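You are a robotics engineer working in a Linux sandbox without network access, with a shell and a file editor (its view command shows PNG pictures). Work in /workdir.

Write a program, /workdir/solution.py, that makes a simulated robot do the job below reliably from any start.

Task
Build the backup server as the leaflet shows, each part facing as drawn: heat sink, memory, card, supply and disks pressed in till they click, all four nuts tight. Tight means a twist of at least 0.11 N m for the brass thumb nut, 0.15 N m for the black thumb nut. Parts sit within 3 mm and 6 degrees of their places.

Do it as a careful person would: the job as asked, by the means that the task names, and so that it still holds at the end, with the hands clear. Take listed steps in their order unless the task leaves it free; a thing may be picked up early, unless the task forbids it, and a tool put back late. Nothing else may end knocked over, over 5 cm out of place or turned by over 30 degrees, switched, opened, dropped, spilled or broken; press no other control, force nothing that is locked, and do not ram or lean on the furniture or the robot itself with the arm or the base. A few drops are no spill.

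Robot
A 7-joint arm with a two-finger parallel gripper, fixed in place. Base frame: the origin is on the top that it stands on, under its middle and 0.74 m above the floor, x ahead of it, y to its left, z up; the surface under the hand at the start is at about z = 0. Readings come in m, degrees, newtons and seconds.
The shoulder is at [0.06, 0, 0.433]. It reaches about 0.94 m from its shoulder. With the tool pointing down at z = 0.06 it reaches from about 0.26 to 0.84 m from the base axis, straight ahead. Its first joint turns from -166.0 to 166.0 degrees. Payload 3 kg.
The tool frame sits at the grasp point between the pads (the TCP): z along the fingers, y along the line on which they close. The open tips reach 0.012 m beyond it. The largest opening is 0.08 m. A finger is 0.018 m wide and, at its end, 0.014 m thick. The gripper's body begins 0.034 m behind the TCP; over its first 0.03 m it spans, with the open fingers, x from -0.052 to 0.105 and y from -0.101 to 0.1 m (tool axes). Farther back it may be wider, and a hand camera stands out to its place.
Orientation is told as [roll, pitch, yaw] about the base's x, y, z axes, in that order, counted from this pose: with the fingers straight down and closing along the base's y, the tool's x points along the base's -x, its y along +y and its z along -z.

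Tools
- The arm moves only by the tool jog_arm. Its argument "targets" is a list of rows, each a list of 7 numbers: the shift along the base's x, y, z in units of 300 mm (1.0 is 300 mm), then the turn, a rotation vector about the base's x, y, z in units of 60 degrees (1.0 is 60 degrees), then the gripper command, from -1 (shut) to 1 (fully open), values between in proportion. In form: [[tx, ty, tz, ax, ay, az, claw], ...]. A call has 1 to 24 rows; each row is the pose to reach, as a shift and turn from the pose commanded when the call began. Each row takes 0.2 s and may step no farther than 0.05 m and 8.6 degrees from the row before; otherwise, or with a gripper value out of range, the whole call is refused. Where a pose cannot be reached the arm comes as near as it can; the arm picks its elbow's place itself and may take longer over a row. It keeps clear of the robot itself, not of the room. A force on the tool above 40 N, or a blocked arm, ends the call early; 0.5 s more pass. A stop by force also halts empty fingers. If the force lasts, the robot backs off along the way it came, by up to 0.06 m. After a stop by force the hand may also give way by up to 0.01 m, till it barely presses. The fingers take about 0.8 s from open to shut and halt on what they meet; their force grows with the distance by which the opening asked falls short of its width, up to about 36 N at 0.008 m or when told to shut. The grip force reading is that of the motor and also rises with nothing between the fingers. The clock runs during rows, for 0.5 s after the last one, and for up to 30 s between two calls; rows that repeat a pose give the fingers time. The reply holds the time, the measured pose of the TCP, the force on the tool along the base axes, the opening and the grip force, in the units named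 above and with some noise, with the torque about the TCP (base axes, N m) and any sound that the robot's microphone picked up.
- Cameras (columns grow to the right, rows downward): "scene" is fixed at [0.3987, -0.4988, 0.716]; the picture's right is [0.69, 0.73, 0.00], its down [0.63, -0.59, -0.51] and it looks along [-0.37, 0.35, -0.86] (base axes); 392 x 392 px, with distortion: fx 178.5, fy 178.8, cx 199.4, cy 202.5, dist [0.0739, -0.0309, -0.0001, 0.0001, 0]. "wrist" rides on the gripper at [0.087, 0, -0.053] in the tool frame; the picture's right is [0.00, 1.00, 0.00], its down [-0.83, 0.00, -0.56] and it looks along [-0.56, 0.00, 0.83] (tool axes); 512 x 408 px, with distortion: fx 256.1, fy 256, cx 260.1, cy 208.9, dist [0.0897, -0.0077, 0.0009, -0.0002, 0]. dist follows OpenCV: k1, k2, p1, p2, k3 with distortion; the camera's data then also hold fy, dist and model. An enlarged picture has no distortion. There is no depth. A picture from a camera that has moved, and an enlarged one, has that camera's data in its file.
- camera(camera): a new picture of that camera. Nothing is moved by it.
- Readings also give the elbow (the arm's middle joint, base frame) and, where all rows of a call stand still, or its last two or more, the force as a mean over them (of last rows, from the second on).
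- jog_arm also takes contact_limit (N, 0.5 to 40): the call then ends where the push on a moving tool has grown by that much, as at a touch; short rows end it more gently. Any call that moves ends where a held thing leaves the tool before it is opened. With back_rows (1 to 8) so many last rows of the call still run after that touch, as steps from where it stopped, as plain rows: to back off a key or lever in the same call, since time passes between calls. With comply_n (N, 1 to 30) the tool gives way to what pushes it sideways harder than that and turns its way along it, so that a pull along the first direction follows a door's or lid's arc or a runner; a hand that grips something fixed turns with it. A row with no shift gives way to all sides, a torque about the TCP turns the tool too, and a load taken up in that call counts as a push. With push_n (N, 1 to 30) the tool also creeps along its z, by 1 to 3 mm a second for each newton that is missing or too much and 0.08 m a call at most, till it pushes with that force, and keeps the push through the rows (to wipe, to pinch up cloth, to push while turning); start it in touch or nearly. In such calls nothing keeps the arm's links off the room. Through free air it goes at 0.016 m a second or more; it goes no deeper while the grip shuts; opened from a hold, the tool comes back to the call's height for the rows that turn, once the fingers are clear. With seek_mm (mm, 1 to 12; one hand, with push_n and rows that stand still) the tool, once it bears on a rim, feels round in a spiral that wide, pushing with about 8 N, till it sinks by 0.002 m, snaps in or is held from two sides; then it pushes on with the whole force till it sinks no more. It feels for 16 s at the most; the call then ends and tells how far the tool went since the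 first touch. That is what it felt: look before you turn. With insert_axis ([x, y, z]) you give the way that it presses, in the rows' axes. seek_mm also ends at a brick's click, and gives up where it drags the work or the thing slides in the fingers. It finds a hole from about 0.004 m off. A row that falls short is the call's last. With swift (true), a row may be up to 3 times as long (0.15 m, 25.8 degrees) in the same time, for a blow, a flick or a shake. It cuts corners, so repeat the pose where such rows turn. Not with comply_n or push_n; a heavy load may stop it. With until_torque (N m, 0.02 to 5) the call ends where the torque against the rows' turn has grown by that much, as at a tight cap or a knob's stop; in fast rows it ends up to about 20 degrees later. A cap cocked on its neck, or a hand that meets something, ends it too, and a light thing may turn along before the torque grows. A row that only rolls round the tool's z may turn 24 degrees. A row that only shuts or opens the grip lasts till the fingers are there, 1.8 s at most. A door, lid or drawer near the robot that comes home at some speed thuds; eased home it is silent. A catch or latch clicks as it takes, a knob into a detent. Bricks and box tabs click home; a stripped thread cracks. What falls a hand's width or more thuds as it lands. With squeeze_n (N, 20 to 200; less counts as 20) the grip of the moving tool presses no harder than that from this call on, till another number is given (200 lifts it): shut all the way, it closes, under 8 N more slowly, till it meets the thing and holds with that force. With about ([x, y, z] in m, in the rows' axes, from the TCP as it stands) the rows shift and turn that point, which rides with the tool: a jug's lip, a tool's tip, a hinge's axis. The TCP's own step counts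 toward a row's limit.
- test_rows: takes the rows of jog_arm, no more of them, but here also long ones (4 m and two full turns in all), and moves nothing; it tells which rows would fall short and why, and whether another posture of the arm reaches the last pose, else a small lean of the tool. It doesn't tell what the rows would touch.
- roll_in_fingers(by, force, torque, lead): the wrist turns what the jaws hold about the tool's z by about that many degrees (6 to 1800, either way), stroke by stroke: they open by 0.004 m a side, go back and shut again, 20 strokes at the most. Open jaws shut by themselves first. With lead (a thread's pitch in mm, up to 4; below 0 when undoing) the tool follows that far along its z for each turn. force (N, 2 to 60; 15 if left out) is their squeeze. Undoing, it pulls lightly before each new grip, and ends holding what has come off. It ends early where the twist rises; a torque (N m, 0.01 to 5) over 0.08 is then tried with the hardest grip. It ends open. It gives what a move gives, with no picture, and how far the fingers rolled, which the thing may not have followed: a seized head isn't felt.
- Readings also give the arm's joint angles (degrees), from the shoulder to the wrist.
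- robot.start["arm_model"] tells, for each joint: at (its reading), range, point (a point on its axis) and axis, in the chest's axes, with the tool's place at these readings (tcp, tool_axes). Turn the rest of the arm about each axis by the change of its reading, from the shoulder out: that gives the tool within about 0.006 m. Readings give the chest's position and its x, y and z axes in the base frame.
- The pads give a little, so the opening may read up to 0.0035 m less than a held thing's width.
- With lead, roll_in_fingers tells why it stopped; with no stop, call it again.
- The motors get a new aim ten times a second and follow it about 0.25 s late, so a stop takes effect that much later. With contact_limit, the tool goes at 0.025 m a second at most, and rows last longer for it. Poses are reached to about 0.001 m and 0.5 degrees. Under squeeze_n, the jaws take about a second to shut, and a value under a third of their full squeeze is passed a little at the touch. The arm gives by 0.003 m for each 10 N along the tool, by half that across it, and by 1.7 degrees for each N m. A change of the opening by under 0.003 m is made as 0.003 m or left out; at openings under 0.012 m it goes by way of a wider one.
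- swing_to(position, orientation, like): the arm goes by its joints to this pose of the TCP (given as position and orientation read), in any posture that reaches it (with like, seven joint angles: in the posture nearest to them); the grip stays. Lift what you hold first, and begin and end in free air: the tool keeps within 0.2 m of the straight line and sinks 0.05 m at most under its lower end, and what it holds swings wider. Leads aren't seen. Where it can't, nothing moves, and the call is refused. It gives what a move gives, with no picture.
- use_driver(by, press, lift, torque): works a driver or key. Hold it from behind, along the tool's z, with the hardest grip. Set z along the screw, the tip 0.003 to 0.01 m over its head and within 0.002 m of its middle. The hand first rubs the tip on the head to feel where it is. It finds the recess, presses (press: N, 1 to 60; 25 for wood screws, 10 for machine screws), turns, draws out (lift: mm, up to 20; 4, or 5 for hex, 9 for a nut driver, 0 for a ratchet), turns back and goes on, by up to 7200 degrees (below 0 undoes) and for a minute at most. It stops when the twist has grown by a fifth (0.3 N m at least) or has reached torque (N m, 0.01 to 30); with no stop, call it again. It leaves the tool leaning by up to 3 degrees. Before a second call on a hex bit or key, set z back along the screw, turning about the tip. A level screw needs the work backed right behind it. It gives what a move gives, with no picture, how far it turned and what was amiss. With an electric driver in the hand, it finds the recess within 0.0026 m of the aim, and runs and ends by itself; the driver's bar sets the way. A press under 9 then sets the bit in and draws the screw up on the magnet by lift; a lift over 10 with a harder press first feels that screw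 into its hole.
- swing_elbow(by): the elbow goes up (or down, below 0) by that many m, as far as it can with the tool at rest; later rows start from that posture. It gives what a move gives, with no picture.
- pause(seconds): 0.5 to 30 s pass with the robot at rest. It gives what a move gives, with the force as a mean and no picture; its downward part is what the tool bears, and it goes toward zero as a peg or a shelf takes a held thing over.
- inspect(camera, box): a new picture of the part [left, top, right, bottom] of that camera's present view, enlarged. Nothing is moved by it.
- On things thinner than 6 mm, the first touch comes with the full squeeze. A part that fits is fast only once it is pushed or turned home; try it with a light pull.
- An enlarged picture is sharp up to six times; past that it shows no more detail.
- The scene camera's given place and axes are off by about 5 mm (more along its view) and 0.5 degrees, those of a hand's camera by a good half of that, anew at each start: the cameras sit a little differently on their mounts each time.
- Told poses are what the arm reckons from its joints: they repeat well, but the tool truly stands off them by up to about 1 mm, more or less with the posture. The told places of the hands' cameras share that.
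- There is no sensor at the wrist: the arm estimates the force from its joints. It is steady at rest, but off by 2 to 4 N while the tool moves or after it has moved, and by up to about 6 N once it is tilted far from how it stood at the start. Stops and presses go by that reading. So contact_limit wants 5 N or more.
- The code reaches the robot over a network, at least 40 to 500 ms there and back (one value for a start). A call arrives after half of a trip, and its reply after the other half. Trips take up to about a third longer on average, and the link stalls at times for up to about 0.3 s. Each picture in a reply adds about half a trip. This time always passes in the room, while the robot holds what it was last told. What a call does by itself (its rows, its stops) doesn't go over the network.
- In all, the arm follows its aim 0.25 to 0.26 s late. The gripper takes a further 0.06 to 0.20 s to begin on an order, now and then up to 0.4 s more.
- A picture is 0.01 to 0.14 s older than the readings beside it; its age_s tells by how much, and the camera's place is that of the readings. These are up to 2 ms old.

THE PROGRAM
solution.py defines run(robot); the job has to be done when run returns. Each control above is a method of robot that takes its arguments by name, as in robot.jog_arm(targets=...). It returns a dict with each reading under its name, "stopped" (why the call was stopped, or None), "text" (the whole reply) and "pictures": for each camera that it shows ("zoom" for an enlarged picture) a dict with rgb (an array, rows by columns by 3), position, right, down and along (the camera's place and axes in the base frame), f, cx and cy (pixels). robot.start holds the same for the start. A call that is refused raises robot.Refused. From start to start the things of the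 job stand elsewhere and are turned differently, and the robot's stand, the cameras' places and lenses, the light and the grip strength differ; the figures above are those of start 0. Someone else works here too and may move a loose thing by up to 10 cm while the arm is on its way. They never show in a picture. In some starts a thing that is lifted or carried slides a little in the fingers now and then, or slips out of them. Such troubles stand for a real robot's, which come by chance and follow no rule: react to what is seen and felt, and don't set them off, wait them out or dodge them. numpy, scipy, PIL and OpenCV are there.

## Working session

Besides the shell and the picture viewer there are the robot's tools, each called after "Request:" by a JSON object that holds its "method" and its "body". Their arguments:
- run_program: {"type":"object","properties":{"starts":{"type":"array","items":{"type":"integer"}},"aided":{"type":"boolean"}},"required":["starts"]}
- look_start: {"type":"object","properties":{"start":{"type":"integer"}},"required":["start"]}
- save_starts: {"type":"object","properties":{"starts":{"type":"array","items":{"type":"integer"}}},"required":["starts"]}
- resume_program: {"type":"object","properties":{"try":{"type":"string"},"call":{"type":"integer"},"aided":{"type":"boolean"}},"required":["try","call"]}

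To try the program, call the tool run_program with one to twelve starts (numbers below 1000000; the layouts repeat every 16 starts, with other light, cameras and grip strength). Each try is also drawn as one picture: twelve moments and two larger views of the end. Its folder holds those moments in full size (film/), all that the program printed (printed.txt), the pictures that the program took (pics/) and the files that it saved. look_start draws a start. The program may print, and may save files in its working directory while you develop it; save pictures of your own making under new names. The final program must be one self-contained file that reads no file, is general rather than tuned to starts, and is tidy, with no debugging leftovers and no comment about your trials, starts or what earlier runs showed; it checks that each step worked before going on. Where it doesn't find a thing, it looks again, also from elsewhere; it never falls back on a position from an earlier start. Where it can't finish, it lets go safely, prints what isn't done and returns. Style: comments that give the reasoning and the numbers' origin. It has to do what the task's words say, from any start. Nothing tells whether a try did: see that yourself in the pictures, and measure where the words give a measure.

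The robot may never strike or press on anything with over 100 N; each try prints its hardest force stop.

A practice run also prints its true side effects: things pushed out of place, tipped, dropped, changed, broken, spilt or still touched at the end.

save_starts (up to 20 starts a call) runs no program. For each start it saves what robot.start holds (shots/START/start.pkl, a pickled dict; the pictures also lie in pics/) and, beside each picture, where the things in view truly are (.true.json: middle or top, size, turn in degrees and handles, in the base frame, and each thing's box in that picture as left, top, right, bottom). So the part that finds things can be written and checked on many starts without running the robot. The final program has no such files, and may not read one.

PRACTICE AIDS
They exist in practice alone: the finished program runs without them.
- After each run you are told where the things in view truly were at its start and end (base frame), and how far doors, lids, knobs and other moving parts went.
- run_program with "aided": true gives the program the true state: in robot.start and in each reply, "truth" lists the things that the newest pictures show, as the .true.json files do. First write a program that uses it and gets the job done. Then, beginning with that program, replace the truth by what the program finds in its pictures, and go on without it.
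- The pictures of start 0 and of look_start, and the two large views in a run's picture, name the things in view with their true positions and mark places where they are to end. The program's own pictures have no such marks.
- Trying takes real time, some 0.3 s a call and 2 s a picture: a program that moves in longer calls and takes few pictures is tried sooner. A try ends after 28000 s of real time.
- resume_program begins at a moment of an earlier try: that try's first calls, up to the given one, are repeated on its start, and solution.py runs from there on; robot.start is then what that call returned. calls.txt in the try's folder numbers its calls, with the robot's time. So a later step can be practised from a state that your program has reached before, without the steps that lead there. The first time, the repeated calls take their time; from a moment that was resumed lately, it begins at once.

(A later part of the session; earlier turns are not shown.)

```bash
cd /workdir
mkdir -p src; cat > src/10_geometry.py <<'EOF'
import itertools
import math

import cv2
import numpy as np
from scipy.spatial.transform import Rotation

# Lengths are in metres and angles in degrees; part drawings are in millimetres.
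MM = 0.001
X, Y, Z = np.eye(3)


class Trouble(Exception):
    """A step did not work out; the caller may try again."""


def rot(axis, degrees):
    """Rotation matrices about x, y or z (axis 0, 1 or 2) for any array of angles."""
    angle = np.radians(np.asarray(degrees, float))
    i, j = (axis + 1) % 3, (axis + 2) % 3
    R = np.zeros(angle.shape + (3, 3))
    R[..., axis, axis] = 1
    R[..., i, i] = R[..., j, j] = np.cos(angle)
    R[..., j, i] = np.sin(angle)
    R[..., i, j] = -np.sin(angle)
    return R


def turn_by(rotation_vector):
    return Rotation.from_rotvec(rotation_vector, degrees=True).as_matrix()


def turn_between(first, second):
    """The rotation vector, in the outer frame, that takes one orientation to another."""
    return Rotation.from_matrix(second @ first.T).as_rotvec(degrees=True)


def wrap(degrees, period=360):
    return (degrees + period / 2) % period - period / 2


def norm(v):
    return np.linalg.norm(v, axis=-1)


def unit(v):
    return v / np.maximum(norm(v), 1e-12)[..., None]


class Pose:
    """A rigid placement; `@` chains poses or places points."""

    def __init__(self, t=(0, 0, 0), R=np.eye(3)):
        self.t, self.R = np.array(t, float), np.array(R, float)

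    def __matmul__(self, other):
        if isinstance(other, Pose):
            return Pose(self.t + self.R @ other.t, self.R @ other.R)
        return np.asarray(other) @ self.R.T + self.t

    @property
    def inv(self):
        return Pose(-self.R.T @ self.t, self.R.T)

    @property
    def yaw(self):
        return math.degrees(math.atan2(self.R[1, 0], self.R[0, 0]))

    @property
    def tilt(self):
        return math.degrees(math.acos(np.clip(self.R[2, 2], -1, 1)))

    def shifted(self, by):
        return Pose(self.t + by, self.R)

    def towards(self, other, share):
        return Pose(self.t + share * (other.t - self.t), turn_by(share * turn_between(self.R, other.R)) @ self.R)


def at(x, y, z, yaw=0):
    """A pose given in millimetres."""
    return Pose(np.array([x, y, z]) * MM, rot(2, yaw))


class Boxes:
    """Oriented boxes: centres, axes (as columns) and half sizes."""

    def __init__(self, centres, axes, halves):
        self.centres, self.axes, self.halves = centres, axes, halves

    @staticmethod
    def of(spans):
        """From rows of (x0, x1, y0, y1, z0, z1) in millimetres."""
        spans = np.array(spans, float).reshape(-1, 3, 2) * MM
        return Boxes(spans.mean(2), np.tile(np.eye(3), (len(spans), 1, 1)), abs(spans[..., 1] - spans[..., 0]) / 2)

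    @staticmethod
    def join(sets):
        sets = list(sets) + [Boxes.of([])]
        return Boxes(*(np.concatenate([getattr(s, name) for s in sets]) for name in ("centres", "axes", "halves")))

    def placed(self, pose):
        return Boxes(pose @ self.centres, pose.R @ self.axes, self.halves)

    def gaps(self, origins, turns, others, far=0.04):
        """For each placement of these boxes, a lower bound (at most `far`) on their distance to the others."""
        centres = origins[:, None] + np.einsum("nij,mj->nmi", turns, self.centres)
        local = np.einsum("kji,nmkj->nmki", others.axes, centres[:, :, None] - others.centres, optimize=True)
        rough = norm(np.maximum(abs(local) - others.halves, 0)) - norm(self.halves)[:, None]
        n, m, k = np.nonzero(rough < far)
        # Separating-axis test in the frame of the other box: six face normals and nine edge pairs.
        mine = others.axes[k].transpose(0, 2, 1) @ turns[n] @ self.axes[m]
        edges = mine.transpose(0, 2, 1)
        crossed = np.cross(np.eye(3)[None, :, None], edges[:, None]).reshape(-1, 9, 3)
        crossed = np.where(norm(crossed)[..., None] > 1e-3, unit(crossed), X)
        normals = np.concatenate([np.broadcast_to(np.eye(3), edges.shape), edges, crossed], 1)
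        apart = (abs(normals @ local[n, m, k][..., None]) - abs(normals) @ others.halves[k][..., None]
                 - abs(normals @ mine) @ self.halves[m][..., None])
        result = np.full(len(origins), far)
        np.minimum.at(result, n, apart[..., 0].max(1))
        return result


EOF
cat > src/20_arm.py <<'EOF'
# ---------------------------------------------------------------------------------------------------------------------
# The arm: kinematics, clearance and motion
# ---------------------------------------------------------------------------------------------------------------------

# Link offsets and joint ranges as robot.start["arm_model"] gives them, reduced to the all-zero posture.
SHOULDER = np.array([0.06, 0, 0.433])
UPPER_ARM = np.array([0.0825, 0, 0.316])
FOREARM = np.array([-0.0825, 0, 0.384])
WRIST_TO_TCP = np.array([-0.088, 0, 0.207])
JOINT_RANGE = np.array([[-164, 164], [-99, 99], [-164, 164], [6, 174], [-164, 164], [-33, 179], [-209, 119]], float)
DOWN = np.diag([-1.0, 1, -1])  # the tool's axes at orientation [0, 0, 0]
FULL_OPENING = 0.08

# Outlines, from the data sheet and pictures of the robot. Tool frame: palm (two steps), box on its back, camera,
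# camera strut, flange, handle, cable plug.
HAND = Boxes.of([(-21, 21, -102, 102, -55, -34), (-29, 29, -103, 103, -100, -55), (-53, -20, -19, 19, -73, -34),
                 (74, 111, -15, 15, -80, -46), (25, 80, -6, 6, -97, -65), (-45, 45, -45, 45, -160, -100),
                 (0, 75, -80, 0, -138, -102), (-35, 0, 0, 112, -118, -78)])
WRIST = Boxes.of([(-135, 50, -60, 60, -55, 55)])  # in the frame after joint 6
LOWER_FOREARM = Boxes.of([(-55, 55, -125, 125, -200, 55)])  # in the frame after joint 5
# The mounting plate overhangs the table; on it stand the foot and the column. The arm itself keeps about 10 mm off
# them, which these sizes include.
PLATE = Boxes.of([(-300, 148, -146, 216, 52, 108)])
COLUMN_RADIUS, COLUMN_HEIGHTS = 0.078, (0.10, 0.50)


def fingers(opening):
    """Pad and two steps of the slanted shank of each finger, in the tool frame."""
    half = opening / MM / 2
    steps = [(9, 0, 14, -9, 12), (9.5, 6, 22, -22, -9), (10.5, 14, 27, -34, -22)]
    return Boxes.of([(-x, x, side * (half + y0), side * (half + y1), z0, z1)
                     for side in (1, -1) for x, y0, y1, z0, z1 in steps])


def tool_turn(yaw, lean=0):
    """Tool axes for a yaw, leaning about the closing line; a positive lean raises the camera."""
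    return rot(2, yaw) @ rot(1, lean) @ DOWN


def forward(q):
    """TCP, tool axes, wrist centre and the axes after joints 5 and 6, for an array of postures."""
    upper = rot(2, q[..., 0]) @ rot(1, q[..., 1]) @ rot(2, q[..., 2])
    fore = upper @ rot(1, q[..., 3])
    wrist = SHOULDER + upper @ UPPER_ARM + fore @ FOREARM
    fifth = fore @ rot(2, q[..., 4])
    sixth = fifth @ rot(1, q[..., 5])
    return wrist + sixth @ WRIST_TO_TCP, sixth @ rot(2, q[..., 6]), wrist, fifth, sixth


def postures(pose, step=3.0):
    """All postures that reach a pose: joint 7 is swept, the rest follows in closed form."""
    q7 = np.arange(*JOINT_RANGE[6], step)
    sixth = pose.R @ rot(2, -q7)
    to_shoulder = SHOULDER - pose.t + sixth @ WRIST_TO_TCP
    a, b = norm(UPPER_ARM), norm(FOREARM)
    found = []
    with np.errstate(invalid="ignore"):
        q4 = np.degrees(np.arccos((norm(to_shoulder) ** 2 - a * a - b * b) / (2 * a * b))
                        + math.atan2(UPPER_ARM[0], UPPER_ARM[2]) - math.atan2(FOREARM[0], FOREARM[2]))
        from_fore = -(FOREARM + rot(1, -q4) @ UPPER_ARM)
        from_sixth = np.einsum("nji,nj->ni", sixth, to_shoulder)
        spread = np.arccos(from_fore[:, 2] / np.hypot(from_sixth[:, 0], from_sixth[:, 2]))
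        for wrist_side in (1, -1):
            q6 = wrap(np.degrees(wrist_side * spread - np.arctan2(from_sixth[:, 0], from_sixth[:, 2])))
            v = np.einsum("nij,nj->ni", rot(1, q6), from_sixth)
            q5 = wrap(np.degrees(np.arctan2(from_fore[:, 1], from_fore[:, 0]) - np.arctan2(v[:, 1], v[:, 0])))
            upper = sixth @ rot(1, -q6) @ rot(2, -q5) @ rot(1, -q4)
            for s in (1, -1):
                q1, q2, q3 = np.degrees([np.arctan2(s * upper[:, 1, 2], s * upper[:, 0, 2]),
                                         s * np.arccos(np.clip(upper[:, 2, 2], -1, 1)),
                                         np.arctan2(s * upper[:, 2, 1], -s * upper[:, 2, 0])])
                found.append(np.stack([q1, q2, q3, q4, q5, q6, q7], 1))
        found = np.concatenate(found)
        return found[joint_room(found) > 0.5]


def joint_room(q):
    return np.minimum(q - JOINT_RANGE[:, 0], JOINT_RANGE[:, 1] - q).min(-1)


def body_gaps(boxes, origins, turns):
    """Distance of tool-frame boxes from the robot's own plate and column."""
    gaps = boxes.gaps(origins, turns, PLATE)
    axis = np.c_[np.tile(SHOULDER[:2], (17, 1)), np.linspace(*COLUMN_HEIGHTS, 17)]
    local = np.einsum("nji,nkj->nki", turns, axis - origins[:, None])
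    local = np.einsum("mji,nkmj->nkmi", boxes.axes, local[:, :, None] - boxes.centres)
    return np.minimum(gaps, norm(np.maximum(abs(local) - boxes.halves, 0)).min((1, 2)) - COLUMN_RADIUS)


def stack(poses):
    return np.array([p.t for p in poses]), np.array([p.R for p in poses])


def line(first, last, spacing=0.01):
    count = 2 + int(max(norm(last.t - first.t) / spacing, norm(turn_between(first.R, last.R)) / 5))
    return [first.towards(last, share) for share in np.linspace(0, 1, count)]


class Clearance:
    """How much room the arm has among given obstacles, with a given opening and load (tool frame)."""

    def __init__(self, obstacles, opening, load=None):
        self.obstacles = obstacles
        self.moving = Boxes.join([HAND, fingers(opening)] + ([] if load is None else [load]))

    def of_tool(self, poses):
        """The least gap over these poses of the tool. Room to the robot counts 10 mm extra, which PLATE includes."""
        origins, turns = stack(poses)
        return min(self.moving.gaps(origins, turns, self.obstacles).min(),
                   body_gaps(self.moving, origins, turns).min() * 3 + 0.004)

    def of_links(self, q):
        _, _, wrist, fifth, sixth = forward(q)
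        return np.minimum.reduce([WRIST.gaps(wrist, sixth, self.obstacles), body_gaps(WRIST, wrist, sixth) + 0.03,
                                  LOWER_FOREARM.gaps(wrist, fifth, self.obstacles)])

    def of_postures(self, q):
        tcp, turns = forward(q)[:2]
        return np.minimum.reduce([self.moving.gaps(tcp, turns, self.obstacles), self.of_links(q),
                                  body_gaps(self.moving, tcp, turns) + 0.01])


def posture_choices(poses, near):
    """Postures for the first pose, best first, from which the following poses can be reached in the same manner."""
    start = postures(poses[0])
    room = joint_room(start)
    for pose in poses[1:]:
        later = postures(pose)
        if not len(start) or not len(later):
            return start[:0], room[:0]
        # Joints 1 and 3 trade off freely while the upper arm is upright, so the wrist and elbow tell the manner.
        change = abs(start[:, None, 3:] - later[None, :, 3:]).max(2)
        change = np.maximum(change, abs(start[:, None, :3] - later[None, :, :3]).max(2) / 3)
        room = np.minimum(room, np.where(change < 35, joint_room(later)[None] - change / 20, -1).max(1))
    cost = (-12 * np.minimum(room, 12) + 0.25 * abs(start - near).max(1) + 2 * np.maximum(abs(start[:, 1]) - 50, 0)
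            + 0.3 * abs(start[:, 2]))
    order = np.argsort(cost)
    order = order[room[order] > 0]
    return start[order], room[order]


def joint_line(first, last, spacing=2.5):
    return np.linspace(first, last, 2 + int(abs(last - first).max() / spacing))


def plan_path(start, goal, clearance, random):
    """Corner postures of a clear path in joint space, or None. Wide berths are tried first."""
    ends = np.array([start, goal])
    end_tcp, end_turns = forward(ends)[:2]
    end_gaps = clearance.of_postures(ends)
    least_down = min(0.7, -end_turns[:, 2, 2].max() - 0.1)  # the tool stays within 45 degrees of pointing down

    def clear(q, berth):
        tcp, turns = forward(q)[:2]
        # An end may itself lie closer to something; the berth asked for grows with the distance from it.
        wanted = np.minimum(berth, (end_gaps - 0.002 + 0.15 * norm(tcp[:, None] - end_tcp)).min(1))
        return (-turns[:, 2, 2]).min() > least_down and (clearance.of_postures(q) >= wanted).all()

    def free(a, b, berth):
        q = joint_line(a, b)
        return clear(q[::4], berth) and clear(q, berth)

    def sample():
        q = start + (goal - start) * random.uniform(-0.1, 1.1)
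        q += random.normal(0, 1, 7) * [15, 12, 15, 10, 20, 15, 25] * random.uniform(0.3, 2) - [0, 8, 0, 4, 0, 0, 0]
        return np.clip(q, JOINT_RANGE[:, 0] + 3, JOINT_RANGE[:, 1] - 3)

    for berth, rounds in ((0.03, 120), (0.018, 250), (0.010, 400)):
        if free(start, goal, berth):
            return [goal]
        trees = [[start]], [[goal]]  # each entry is the path from that end to a node
        for _ in range(rounds):
            q = sample()
            if not clear(q[None], berth):
                continue
            links = []
            for tree in trees:
                nearest = sorted(tree, key=lambda path: norm(path[-1] - q) + 10 * len(path))[:2]
                links.append(next((path for path in nearest if free(path[-1], q, berth)), None))
                if links[-1]:
                    tree.append(links[-1] + [q])
            if all(links):
                path, corners = links[0] + [q] + links[1][::-1], []
                while len(path) > 1:
                    skip = next(i for i in range(len(path) - 1, 0, -1) if i == 1 or free(path[0], path[i], berth))
                    path = path[skip:]
                    corners.append(path[0])
                return corners
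    return None


class Arm:
    """The robot's controls, with the commanded pose kept track of."""

    def __init__(self, robot):
        self.robot = robot
        self.random = np.random.default_rng(0)
        self.opening = FULL_OPENING  # as commanded
        self.heard = ""
        self.note(robot.start)
        self.aim = self.pose

    def note(self, reply):
        self.reply = reply
        if "position" in reply:
            turn = Rotation.from_euler("xyz", reply["orientation"], degrees=True).as_matrix()
            self.pose = Pose(reply["position"], turn @ DOWN)
            self.q = np.array(reply["joint angles"])
            self.width = reply["width"]
            self.force = np.array(reply.get("mean force", reply["ft_force"]))
        return reply

    def rows(self, poses):
        claw = 2 * self.opening / FULL_OPENING - 1
        return [[*map(float, (p.t - self.aim.t) / 0.3), *map(float, turn_between(self.aim.R, p.R) / 60), float(claw)]
                for p in poses]

    def run_rows(self, poses, **options):
        """One jog_arm call through these poses; returns why it stopped early, or None."""
        reply = self.note(self.robot.jog_arm(targets=self.rows(poses), **options))
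        self.heard += reply["text"]
        self.aim = self.pose if reply["stopped"] or "out of reach" in reply["text"] else poses[-1]
        return reply["stopped"]

    def move(self, goal, step=0.02, hold=1, **options):
        """Goes along a straight line; returns why it stopped early, or None."""
        start = self.aim
        count = math.ceil(max(norm(goal.t - start.t) / step, norm(turn_between(start.R, goal.R)) / 7, 1))
        poses = [start.towards(goal, (i + 1) / count) for i in range(count)] + [goal] * hold
        for first in range(0, len(poses), 24):
            stopped = self.run_rows(poses[first:first + 24], **options)
            if stopped or self.aim is self.pose:
                return stopped or "out of reach"
        return None

    def can_follow(self, poses):
        return "fall short" not in self.robot.test_rows(targets=self.rows(poses))["text"]

    def set_opening(self, opening, squeeze=200):
        self.opening = opening
        self.run_rows([self.aim] * 2, squeeze_n=squeeze)

    def swing(self, goal_q):
        """Follows the straight line in joint space, in stretches mild enough for swing_to to take them directly."""
        while True:
            q = joint_line(self.q, goal_q)
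            tcp, turns = forward(q)[:2]

            def mild(i):
                chord = np.linspace(tcp[0], tcp[i], i + 1)
                return (abs(q[i] - q[0]).max() < 100 and norm(tcp[:i + 1] - chord).max() < 0.1
                        and tcp[:i + 1, 2].min() > chord[:, 2].min() - 0.025)

            end = next(i for i in range(len(q) - 1, 0, -1) if i == 1 or mild(i))
            orientation = Rotation.from_matrix(turns[end] @ DOWN).as_euler("xyz", degrees=True)
            reply = self.note(self.robot.swing_to(position=tcp[end].tolist(), orientation=orientation.tolist(),
                                                  like=q[end].tolist()))
            self.heard += reply["text"]
            self.aim = self.pose if reply["stopped"] else Pose(tcp[end], turns[end])
            if reply["stopped"] or end == len(q) - 1:
                return reply["stopped"]

    def travel(self, poses, clearance):
        """Goes to the first pose through free air, in a posture that can go on along the others."""
        choices = posture_choices(poses, self.q)[0]
        if len(choices):
            choices = choices[clearance.of_links(choices) > 0.012]
        for _ in range(4):
            if not len(choices):
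                break
            goal = choices[0]
            choices = choices[abs(choices - goal)[:, 4:].max(1) > 12]
            try:
                for corner in plan_path(self.q, goal, clearance, self.random) or []:
                    stopped = self.swing(corner)
                    if stopped:
                        raise Trouble("stopped on the way: " + stopped)
            except self.robot.Refused:
                continue
            arrived = norm(self.aim.t - poses[0].t) < 0.001 and norm(turn_between(self.aim.R, poses[0].R)) < 1
            if arrived and (len(poses) == 1 or self.can_follow(poses[1:])):
                return
        raise Trouble("found no clear way to " + np.array2string(poses[0].t, precision=3))


EOF
cat > dev/survey_world.py <<'EOF'
import pickle
np.set_printoptions(suppress=True,linewidth=200,precision=3)
CAM_T = np.array([0.0865, 0, -0.055]); CAM_ALONG=np.array([-0.562, 0, 0.827])
def look_pose(target, dist, tilt, yaw):
    R = tool_turn(yaw, 34.2 - tilt)
    return Pose(np.asarray(target) - R@CAM_ALONG * dist - R @ CAM_T, R)
def shot(arm,name,box=None):
    r = arm.robot.camera(camera='wrist') if box is None else arm.robot.inspect(camera='wrist', box=box)
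    pic = r['pictures']['wrist' if box is None else 'zoom']
    cv2.imwrite(name + '.png', pic['rgb'][:, :, ::-1]); r=dict(r); r['tool']=(arm.pose.t,arm.pose.R); r['width_']=arm.width
    pickle.dump(r, open(name + '.pkl', 'wb')); return r
def zoom(arm,n,Xw,w):
    v=arm.pose.inv@np.array(Xw)-CAM_T; z=v@CAM_ALONG; u=260+256*v[1]/z; vv=209+256*(v@[-.827,0,-.562])/z
    h=max(w/2/z*256,42)
    try: return shot(arm,n,[int(max(u-h,0)),int(max(vv-.8*h,0)),int(min(u+h,512)),int(min(vv+.8*h,408))])
    except arm.robot.Refused as e: print(n,e)
EOF
cat src/10_geometry.py src/20_arm.py dev/survey_world.py > solution.py; cat >> solution.py <<'EOF'
def run(robot):
    import time
    arm=Arm(robot)
    ch=at(320,-35,0,-87)
    obs=Boxes.join([Boxes.of([(-1000,1000,-1000,1000,-100,10),(335,445,-420,-235,0,130),(160,440,-480,-220,0,60),(150,440,150,420,0,55)]),
        Boxes.of([(-155,155,-110,110,0,28),(58,140,-80,80,0,64),(68,82,-102,-88,0,132),(68,82,88,102,0,132)]).placed(ch),
        Boxes.of([(0,350,-230,260,-300,0)]).placed(Pose([0.51,0,0],rot(1,-50)))])
    cl=Clearance(obs,0.08)
    def views(name,target,zooms,specs):
        k=0
        for dist,tilt,yaws in specs:
            for yaw in yaws:
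                P=look_pose(target,dist,tilt,yaw)
                if cl.of_tool([P])<0.015 or not len(posture_choices([P],arm.q)[0]): continue
                t=time.process_time()
                try: arm.travel([P],cl)
                except Trouble as e: print(name,tilt,yaw,e); continue
                print(name,k,tilt,yaw,'%.1f'%(time.process_time()-t),end='; ')
                for j,(l,w) in enumerate(zooms): zoom(arm,f'{name}{k}_{j}',l,w)
                k+=1; break
    S=lambda d:[(d,0,[0,30,-30,90]),(d,42,[0,20,-20]),(d,42,[90,70,110,50]),(d,42,[-90,-70,-110,-50]),(d,38,[180,160,-160,140,-140])]
    b=at(365,335,0,-90)
    views('bd',b@[0,0,.01],[(b@[0,0,.01],.19),(b@[.03,-.03,.015],.085),(b@[-.04,-.01,.015],.095),(b@[-.015,.045,.015],.1)],S(.22))
    views('mc',[.35,.195,.02],[([.385,.195,.02],.13),([.295,.195,.03],.09)],S(.23))
    views('hs',[.2,.31,.02],[([.21,.295,.02],.085),([.21,.365,.015],.075),([.205,.23,.02],.05),([.111,.333,.01],.05)],S(.23))
    views('ps',[.24,-.32,.03],[([.187,-.298,.03],.16),([.275,-.282,.035],.125),([.246,-.429,.02],.06)],S(.24))
    views('dk',[.36,-.38,.07],[([.345,-.38,.07],.19),([.345,-.38,.115],.1),([.325,-.468,.015],.24)],S(.27))
    views('cl',ch@[-.07,0,.01],[(ch@[-.085,-.04,.01],.17),(ch@[-.09,.06,.01],.17),(ch@[.01,.05,.015],.1),(ch@[.01,-.05,.015],.1)],S(.25))
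    views('cr',ch@[.09,0,.06],[(ch@[.1,0,.05],.22),(ch@[.075,.095,.115],.07),(ch@[.075,-.095,.115],.07)],S(.25))
    print(arm.reply.get('time_s'))
EOF
```

```text
(no output)
```

Request:
{"method": "run_program", "body": {"starts": [1]}}

```text
start 1: the program ran to its end; ended at 190 s after 178 calls; force stops 0; side effects: none; picture: runs/013_start1/film.png
truly, at the start (base frame, m): server chassis middle [0.32, -0.035, 0.065], turned -87.0 degrees; mainboard middle [0.365, 0.335, 0.02], turned -90.0 degrees; cooling fan middle [0.275, -0.255, 0.033], turned -90.0 degrees; cooling fan middle [0.275, -0.31, 0.033], turned -90.0 degrees; clamp bar middle [0.325, -0.468, 0.013], turned -90.0 degrees; brass thumb nut middle [0.111, 0.333, 0.009], turned -69.0 degrees; memory module middle [0.41, 0.195, 0.023], turned -90.0 degrees; memory module middle [0.36, 0.195, 0.023], turned -90.0 degrees; power supply middle [0.187, -0.298, 0.028], turned -90.0 degrees; hard disk middle [0.391, -0.275, 0.068], turned -90.0 degrees; hard disk middle [0.345, -0.275, 0.068], turned -90.0 degrees; hard disk middle [0.437, -0.275, 0.068], turned -90.0 degrees; hard disk middle [0.437, -0.38, 0.068], turned -90.0 degrees; hard disk middle [0.391, -0.38, 0.068], turned -90.0 degrees; hard disk middle [0.345, -0.38, 0.068], turned -90.0 degrees; black thumb nut middle [0.246, -0.429, 0.017], turned -148.0 degrees
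truly, at the end (base frame, m): server chassis middle [0.32, -0.035, 0.065], turned -87.0 degrees; mainboard middle [0.365, 0.335, 0.02], turned -90.0 degrees; cooling fan middle [0.275, -0.255, 0.033], turned -90.0 degrees; cooling fan middle [0.275, -0.31, 0.033], turned -90.0 degrees; clamp bar middle [0.325, -0.468, 0.013], turned -90.0 degrees; brass thumb nut middle [0.205, 0.23, 0.019], turned -90.0 degrees; brass thumb nut middle [0.111, 0.333, 0.009], turned -69.0 degrees; memory module middle [0.41, 0.195, 0.023], turned -90.0 degrees; memory module middle [0.36, 0.195, 0.023], turned -90.0 degrees; network card middle [0.295, 0.195, 0.031], turned -90.0 degrees; power supply middle [0.187, -0.298, 0.028], turned -90.0 degrees; hard disk middle [0.391, -0.275, 0.068], turned -90.0 degrees; hard disk middle [0.345, -0.275, 0.068], turned -90.0 degrees; hard disk middle [0.437, -0.275, 0.068], turned -90.0 degrees; hard disk middle [0.437, -0.38, 0.068], turned -90.0 degrees; hard disk middle [0.391, -0.38, 0.068], turned -90.0 degrees
bd 0 0 0 0.0; bd 1 42 0 0.0; bd 2 42 90 0.0; bd 3 42 -90 0.1; bd 4 38 180 0.0; mc 0 0 0 0.0; mc 1 42 0 0.0; mc 2 42 90 0.0; mc 3 42 -90 0.0; mc 4 38 180 0.0; hs 0 0 0 0.0; hs 1 42 0 0.0; hs 2 42 90 0.0; hs 3 42 -90 0.0; hs 4 38 180 0.0; ps 0 0 0 0.0; ps 1 42 0 0.0; ps 2 42 90 0.0; ps 3 42 -90 0.0; ps 4 38 180 0.0; dk 0 0 0 0.0; dk 1 42 0 0.0; dk 2 42 90 0.0; dk 3 42 -90 0.0; dk 4 38 180 0.0; cl 0 0 0 0.0; cl 1 42 90 0.0; cl 2 42 -90 0.0; cl 3 38 180 0.0; cr 0 0 0 0.0; cr 1 42 0 0.0; cr 2 42 90 0.0; cr 3 42 -90 0.0; cr 4 38 180 0.0; 188.9
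```

```bash
cd /workdir; ls -d runs/*|tail -1
```

```text
runs/013_start1
```

```bash
cd /workdir; ls; ls src dev runs; ls runs/013_start1 | head -30; wc -l src/*.py dev/*.py
```

```text
dev
pics
runs
shots
solution.py
src
start0
dev:
base.py
explore.py
geo.py
kin.py
mont.py
ortho.py
survey_world.py

runs:
002_start1
003_start1
004_start1
005_start1
006_start9
007_start9
008_start3
009_start3
010_start9
011_start9
012_start9
013_start1

src:
10_geometry.py
20_arm.py
bd0_0.pkl
bd0_0.png
bd0_1.pkl
bd0_1.png
bd0_2.pkl
bd0_2.png
bd0_3.pkl
bd0_3.png
bd1_0.pkl
bd1_0.png
bd1_1.pkl
bd1_1.png
bd1_2.pkl
bd1_2.png
bd1_3.pkl
bd1_3.png
bd2_0.pkl
bd2_0.png
bd2_1.pkl
bd2_1.png
bd2_2.pkl
bd2_2.png
bd2_3.pkl
bd2_3.png
bd3_0.pkl
bd3_0.png
bd3_1.pkl
bd3_1.png
bd3_2.pkl
bd3_2.png
  123 src/10_geometry.py
  285 src/20_arm.py
   44 dev/base.py
   99 dev/explore.py
   21 dev/geo.py
   30 dev/kin.py
   16 dev/mont.py
   20 dev/ortho.py
   16 dev/survey_world.py
  654 total
```

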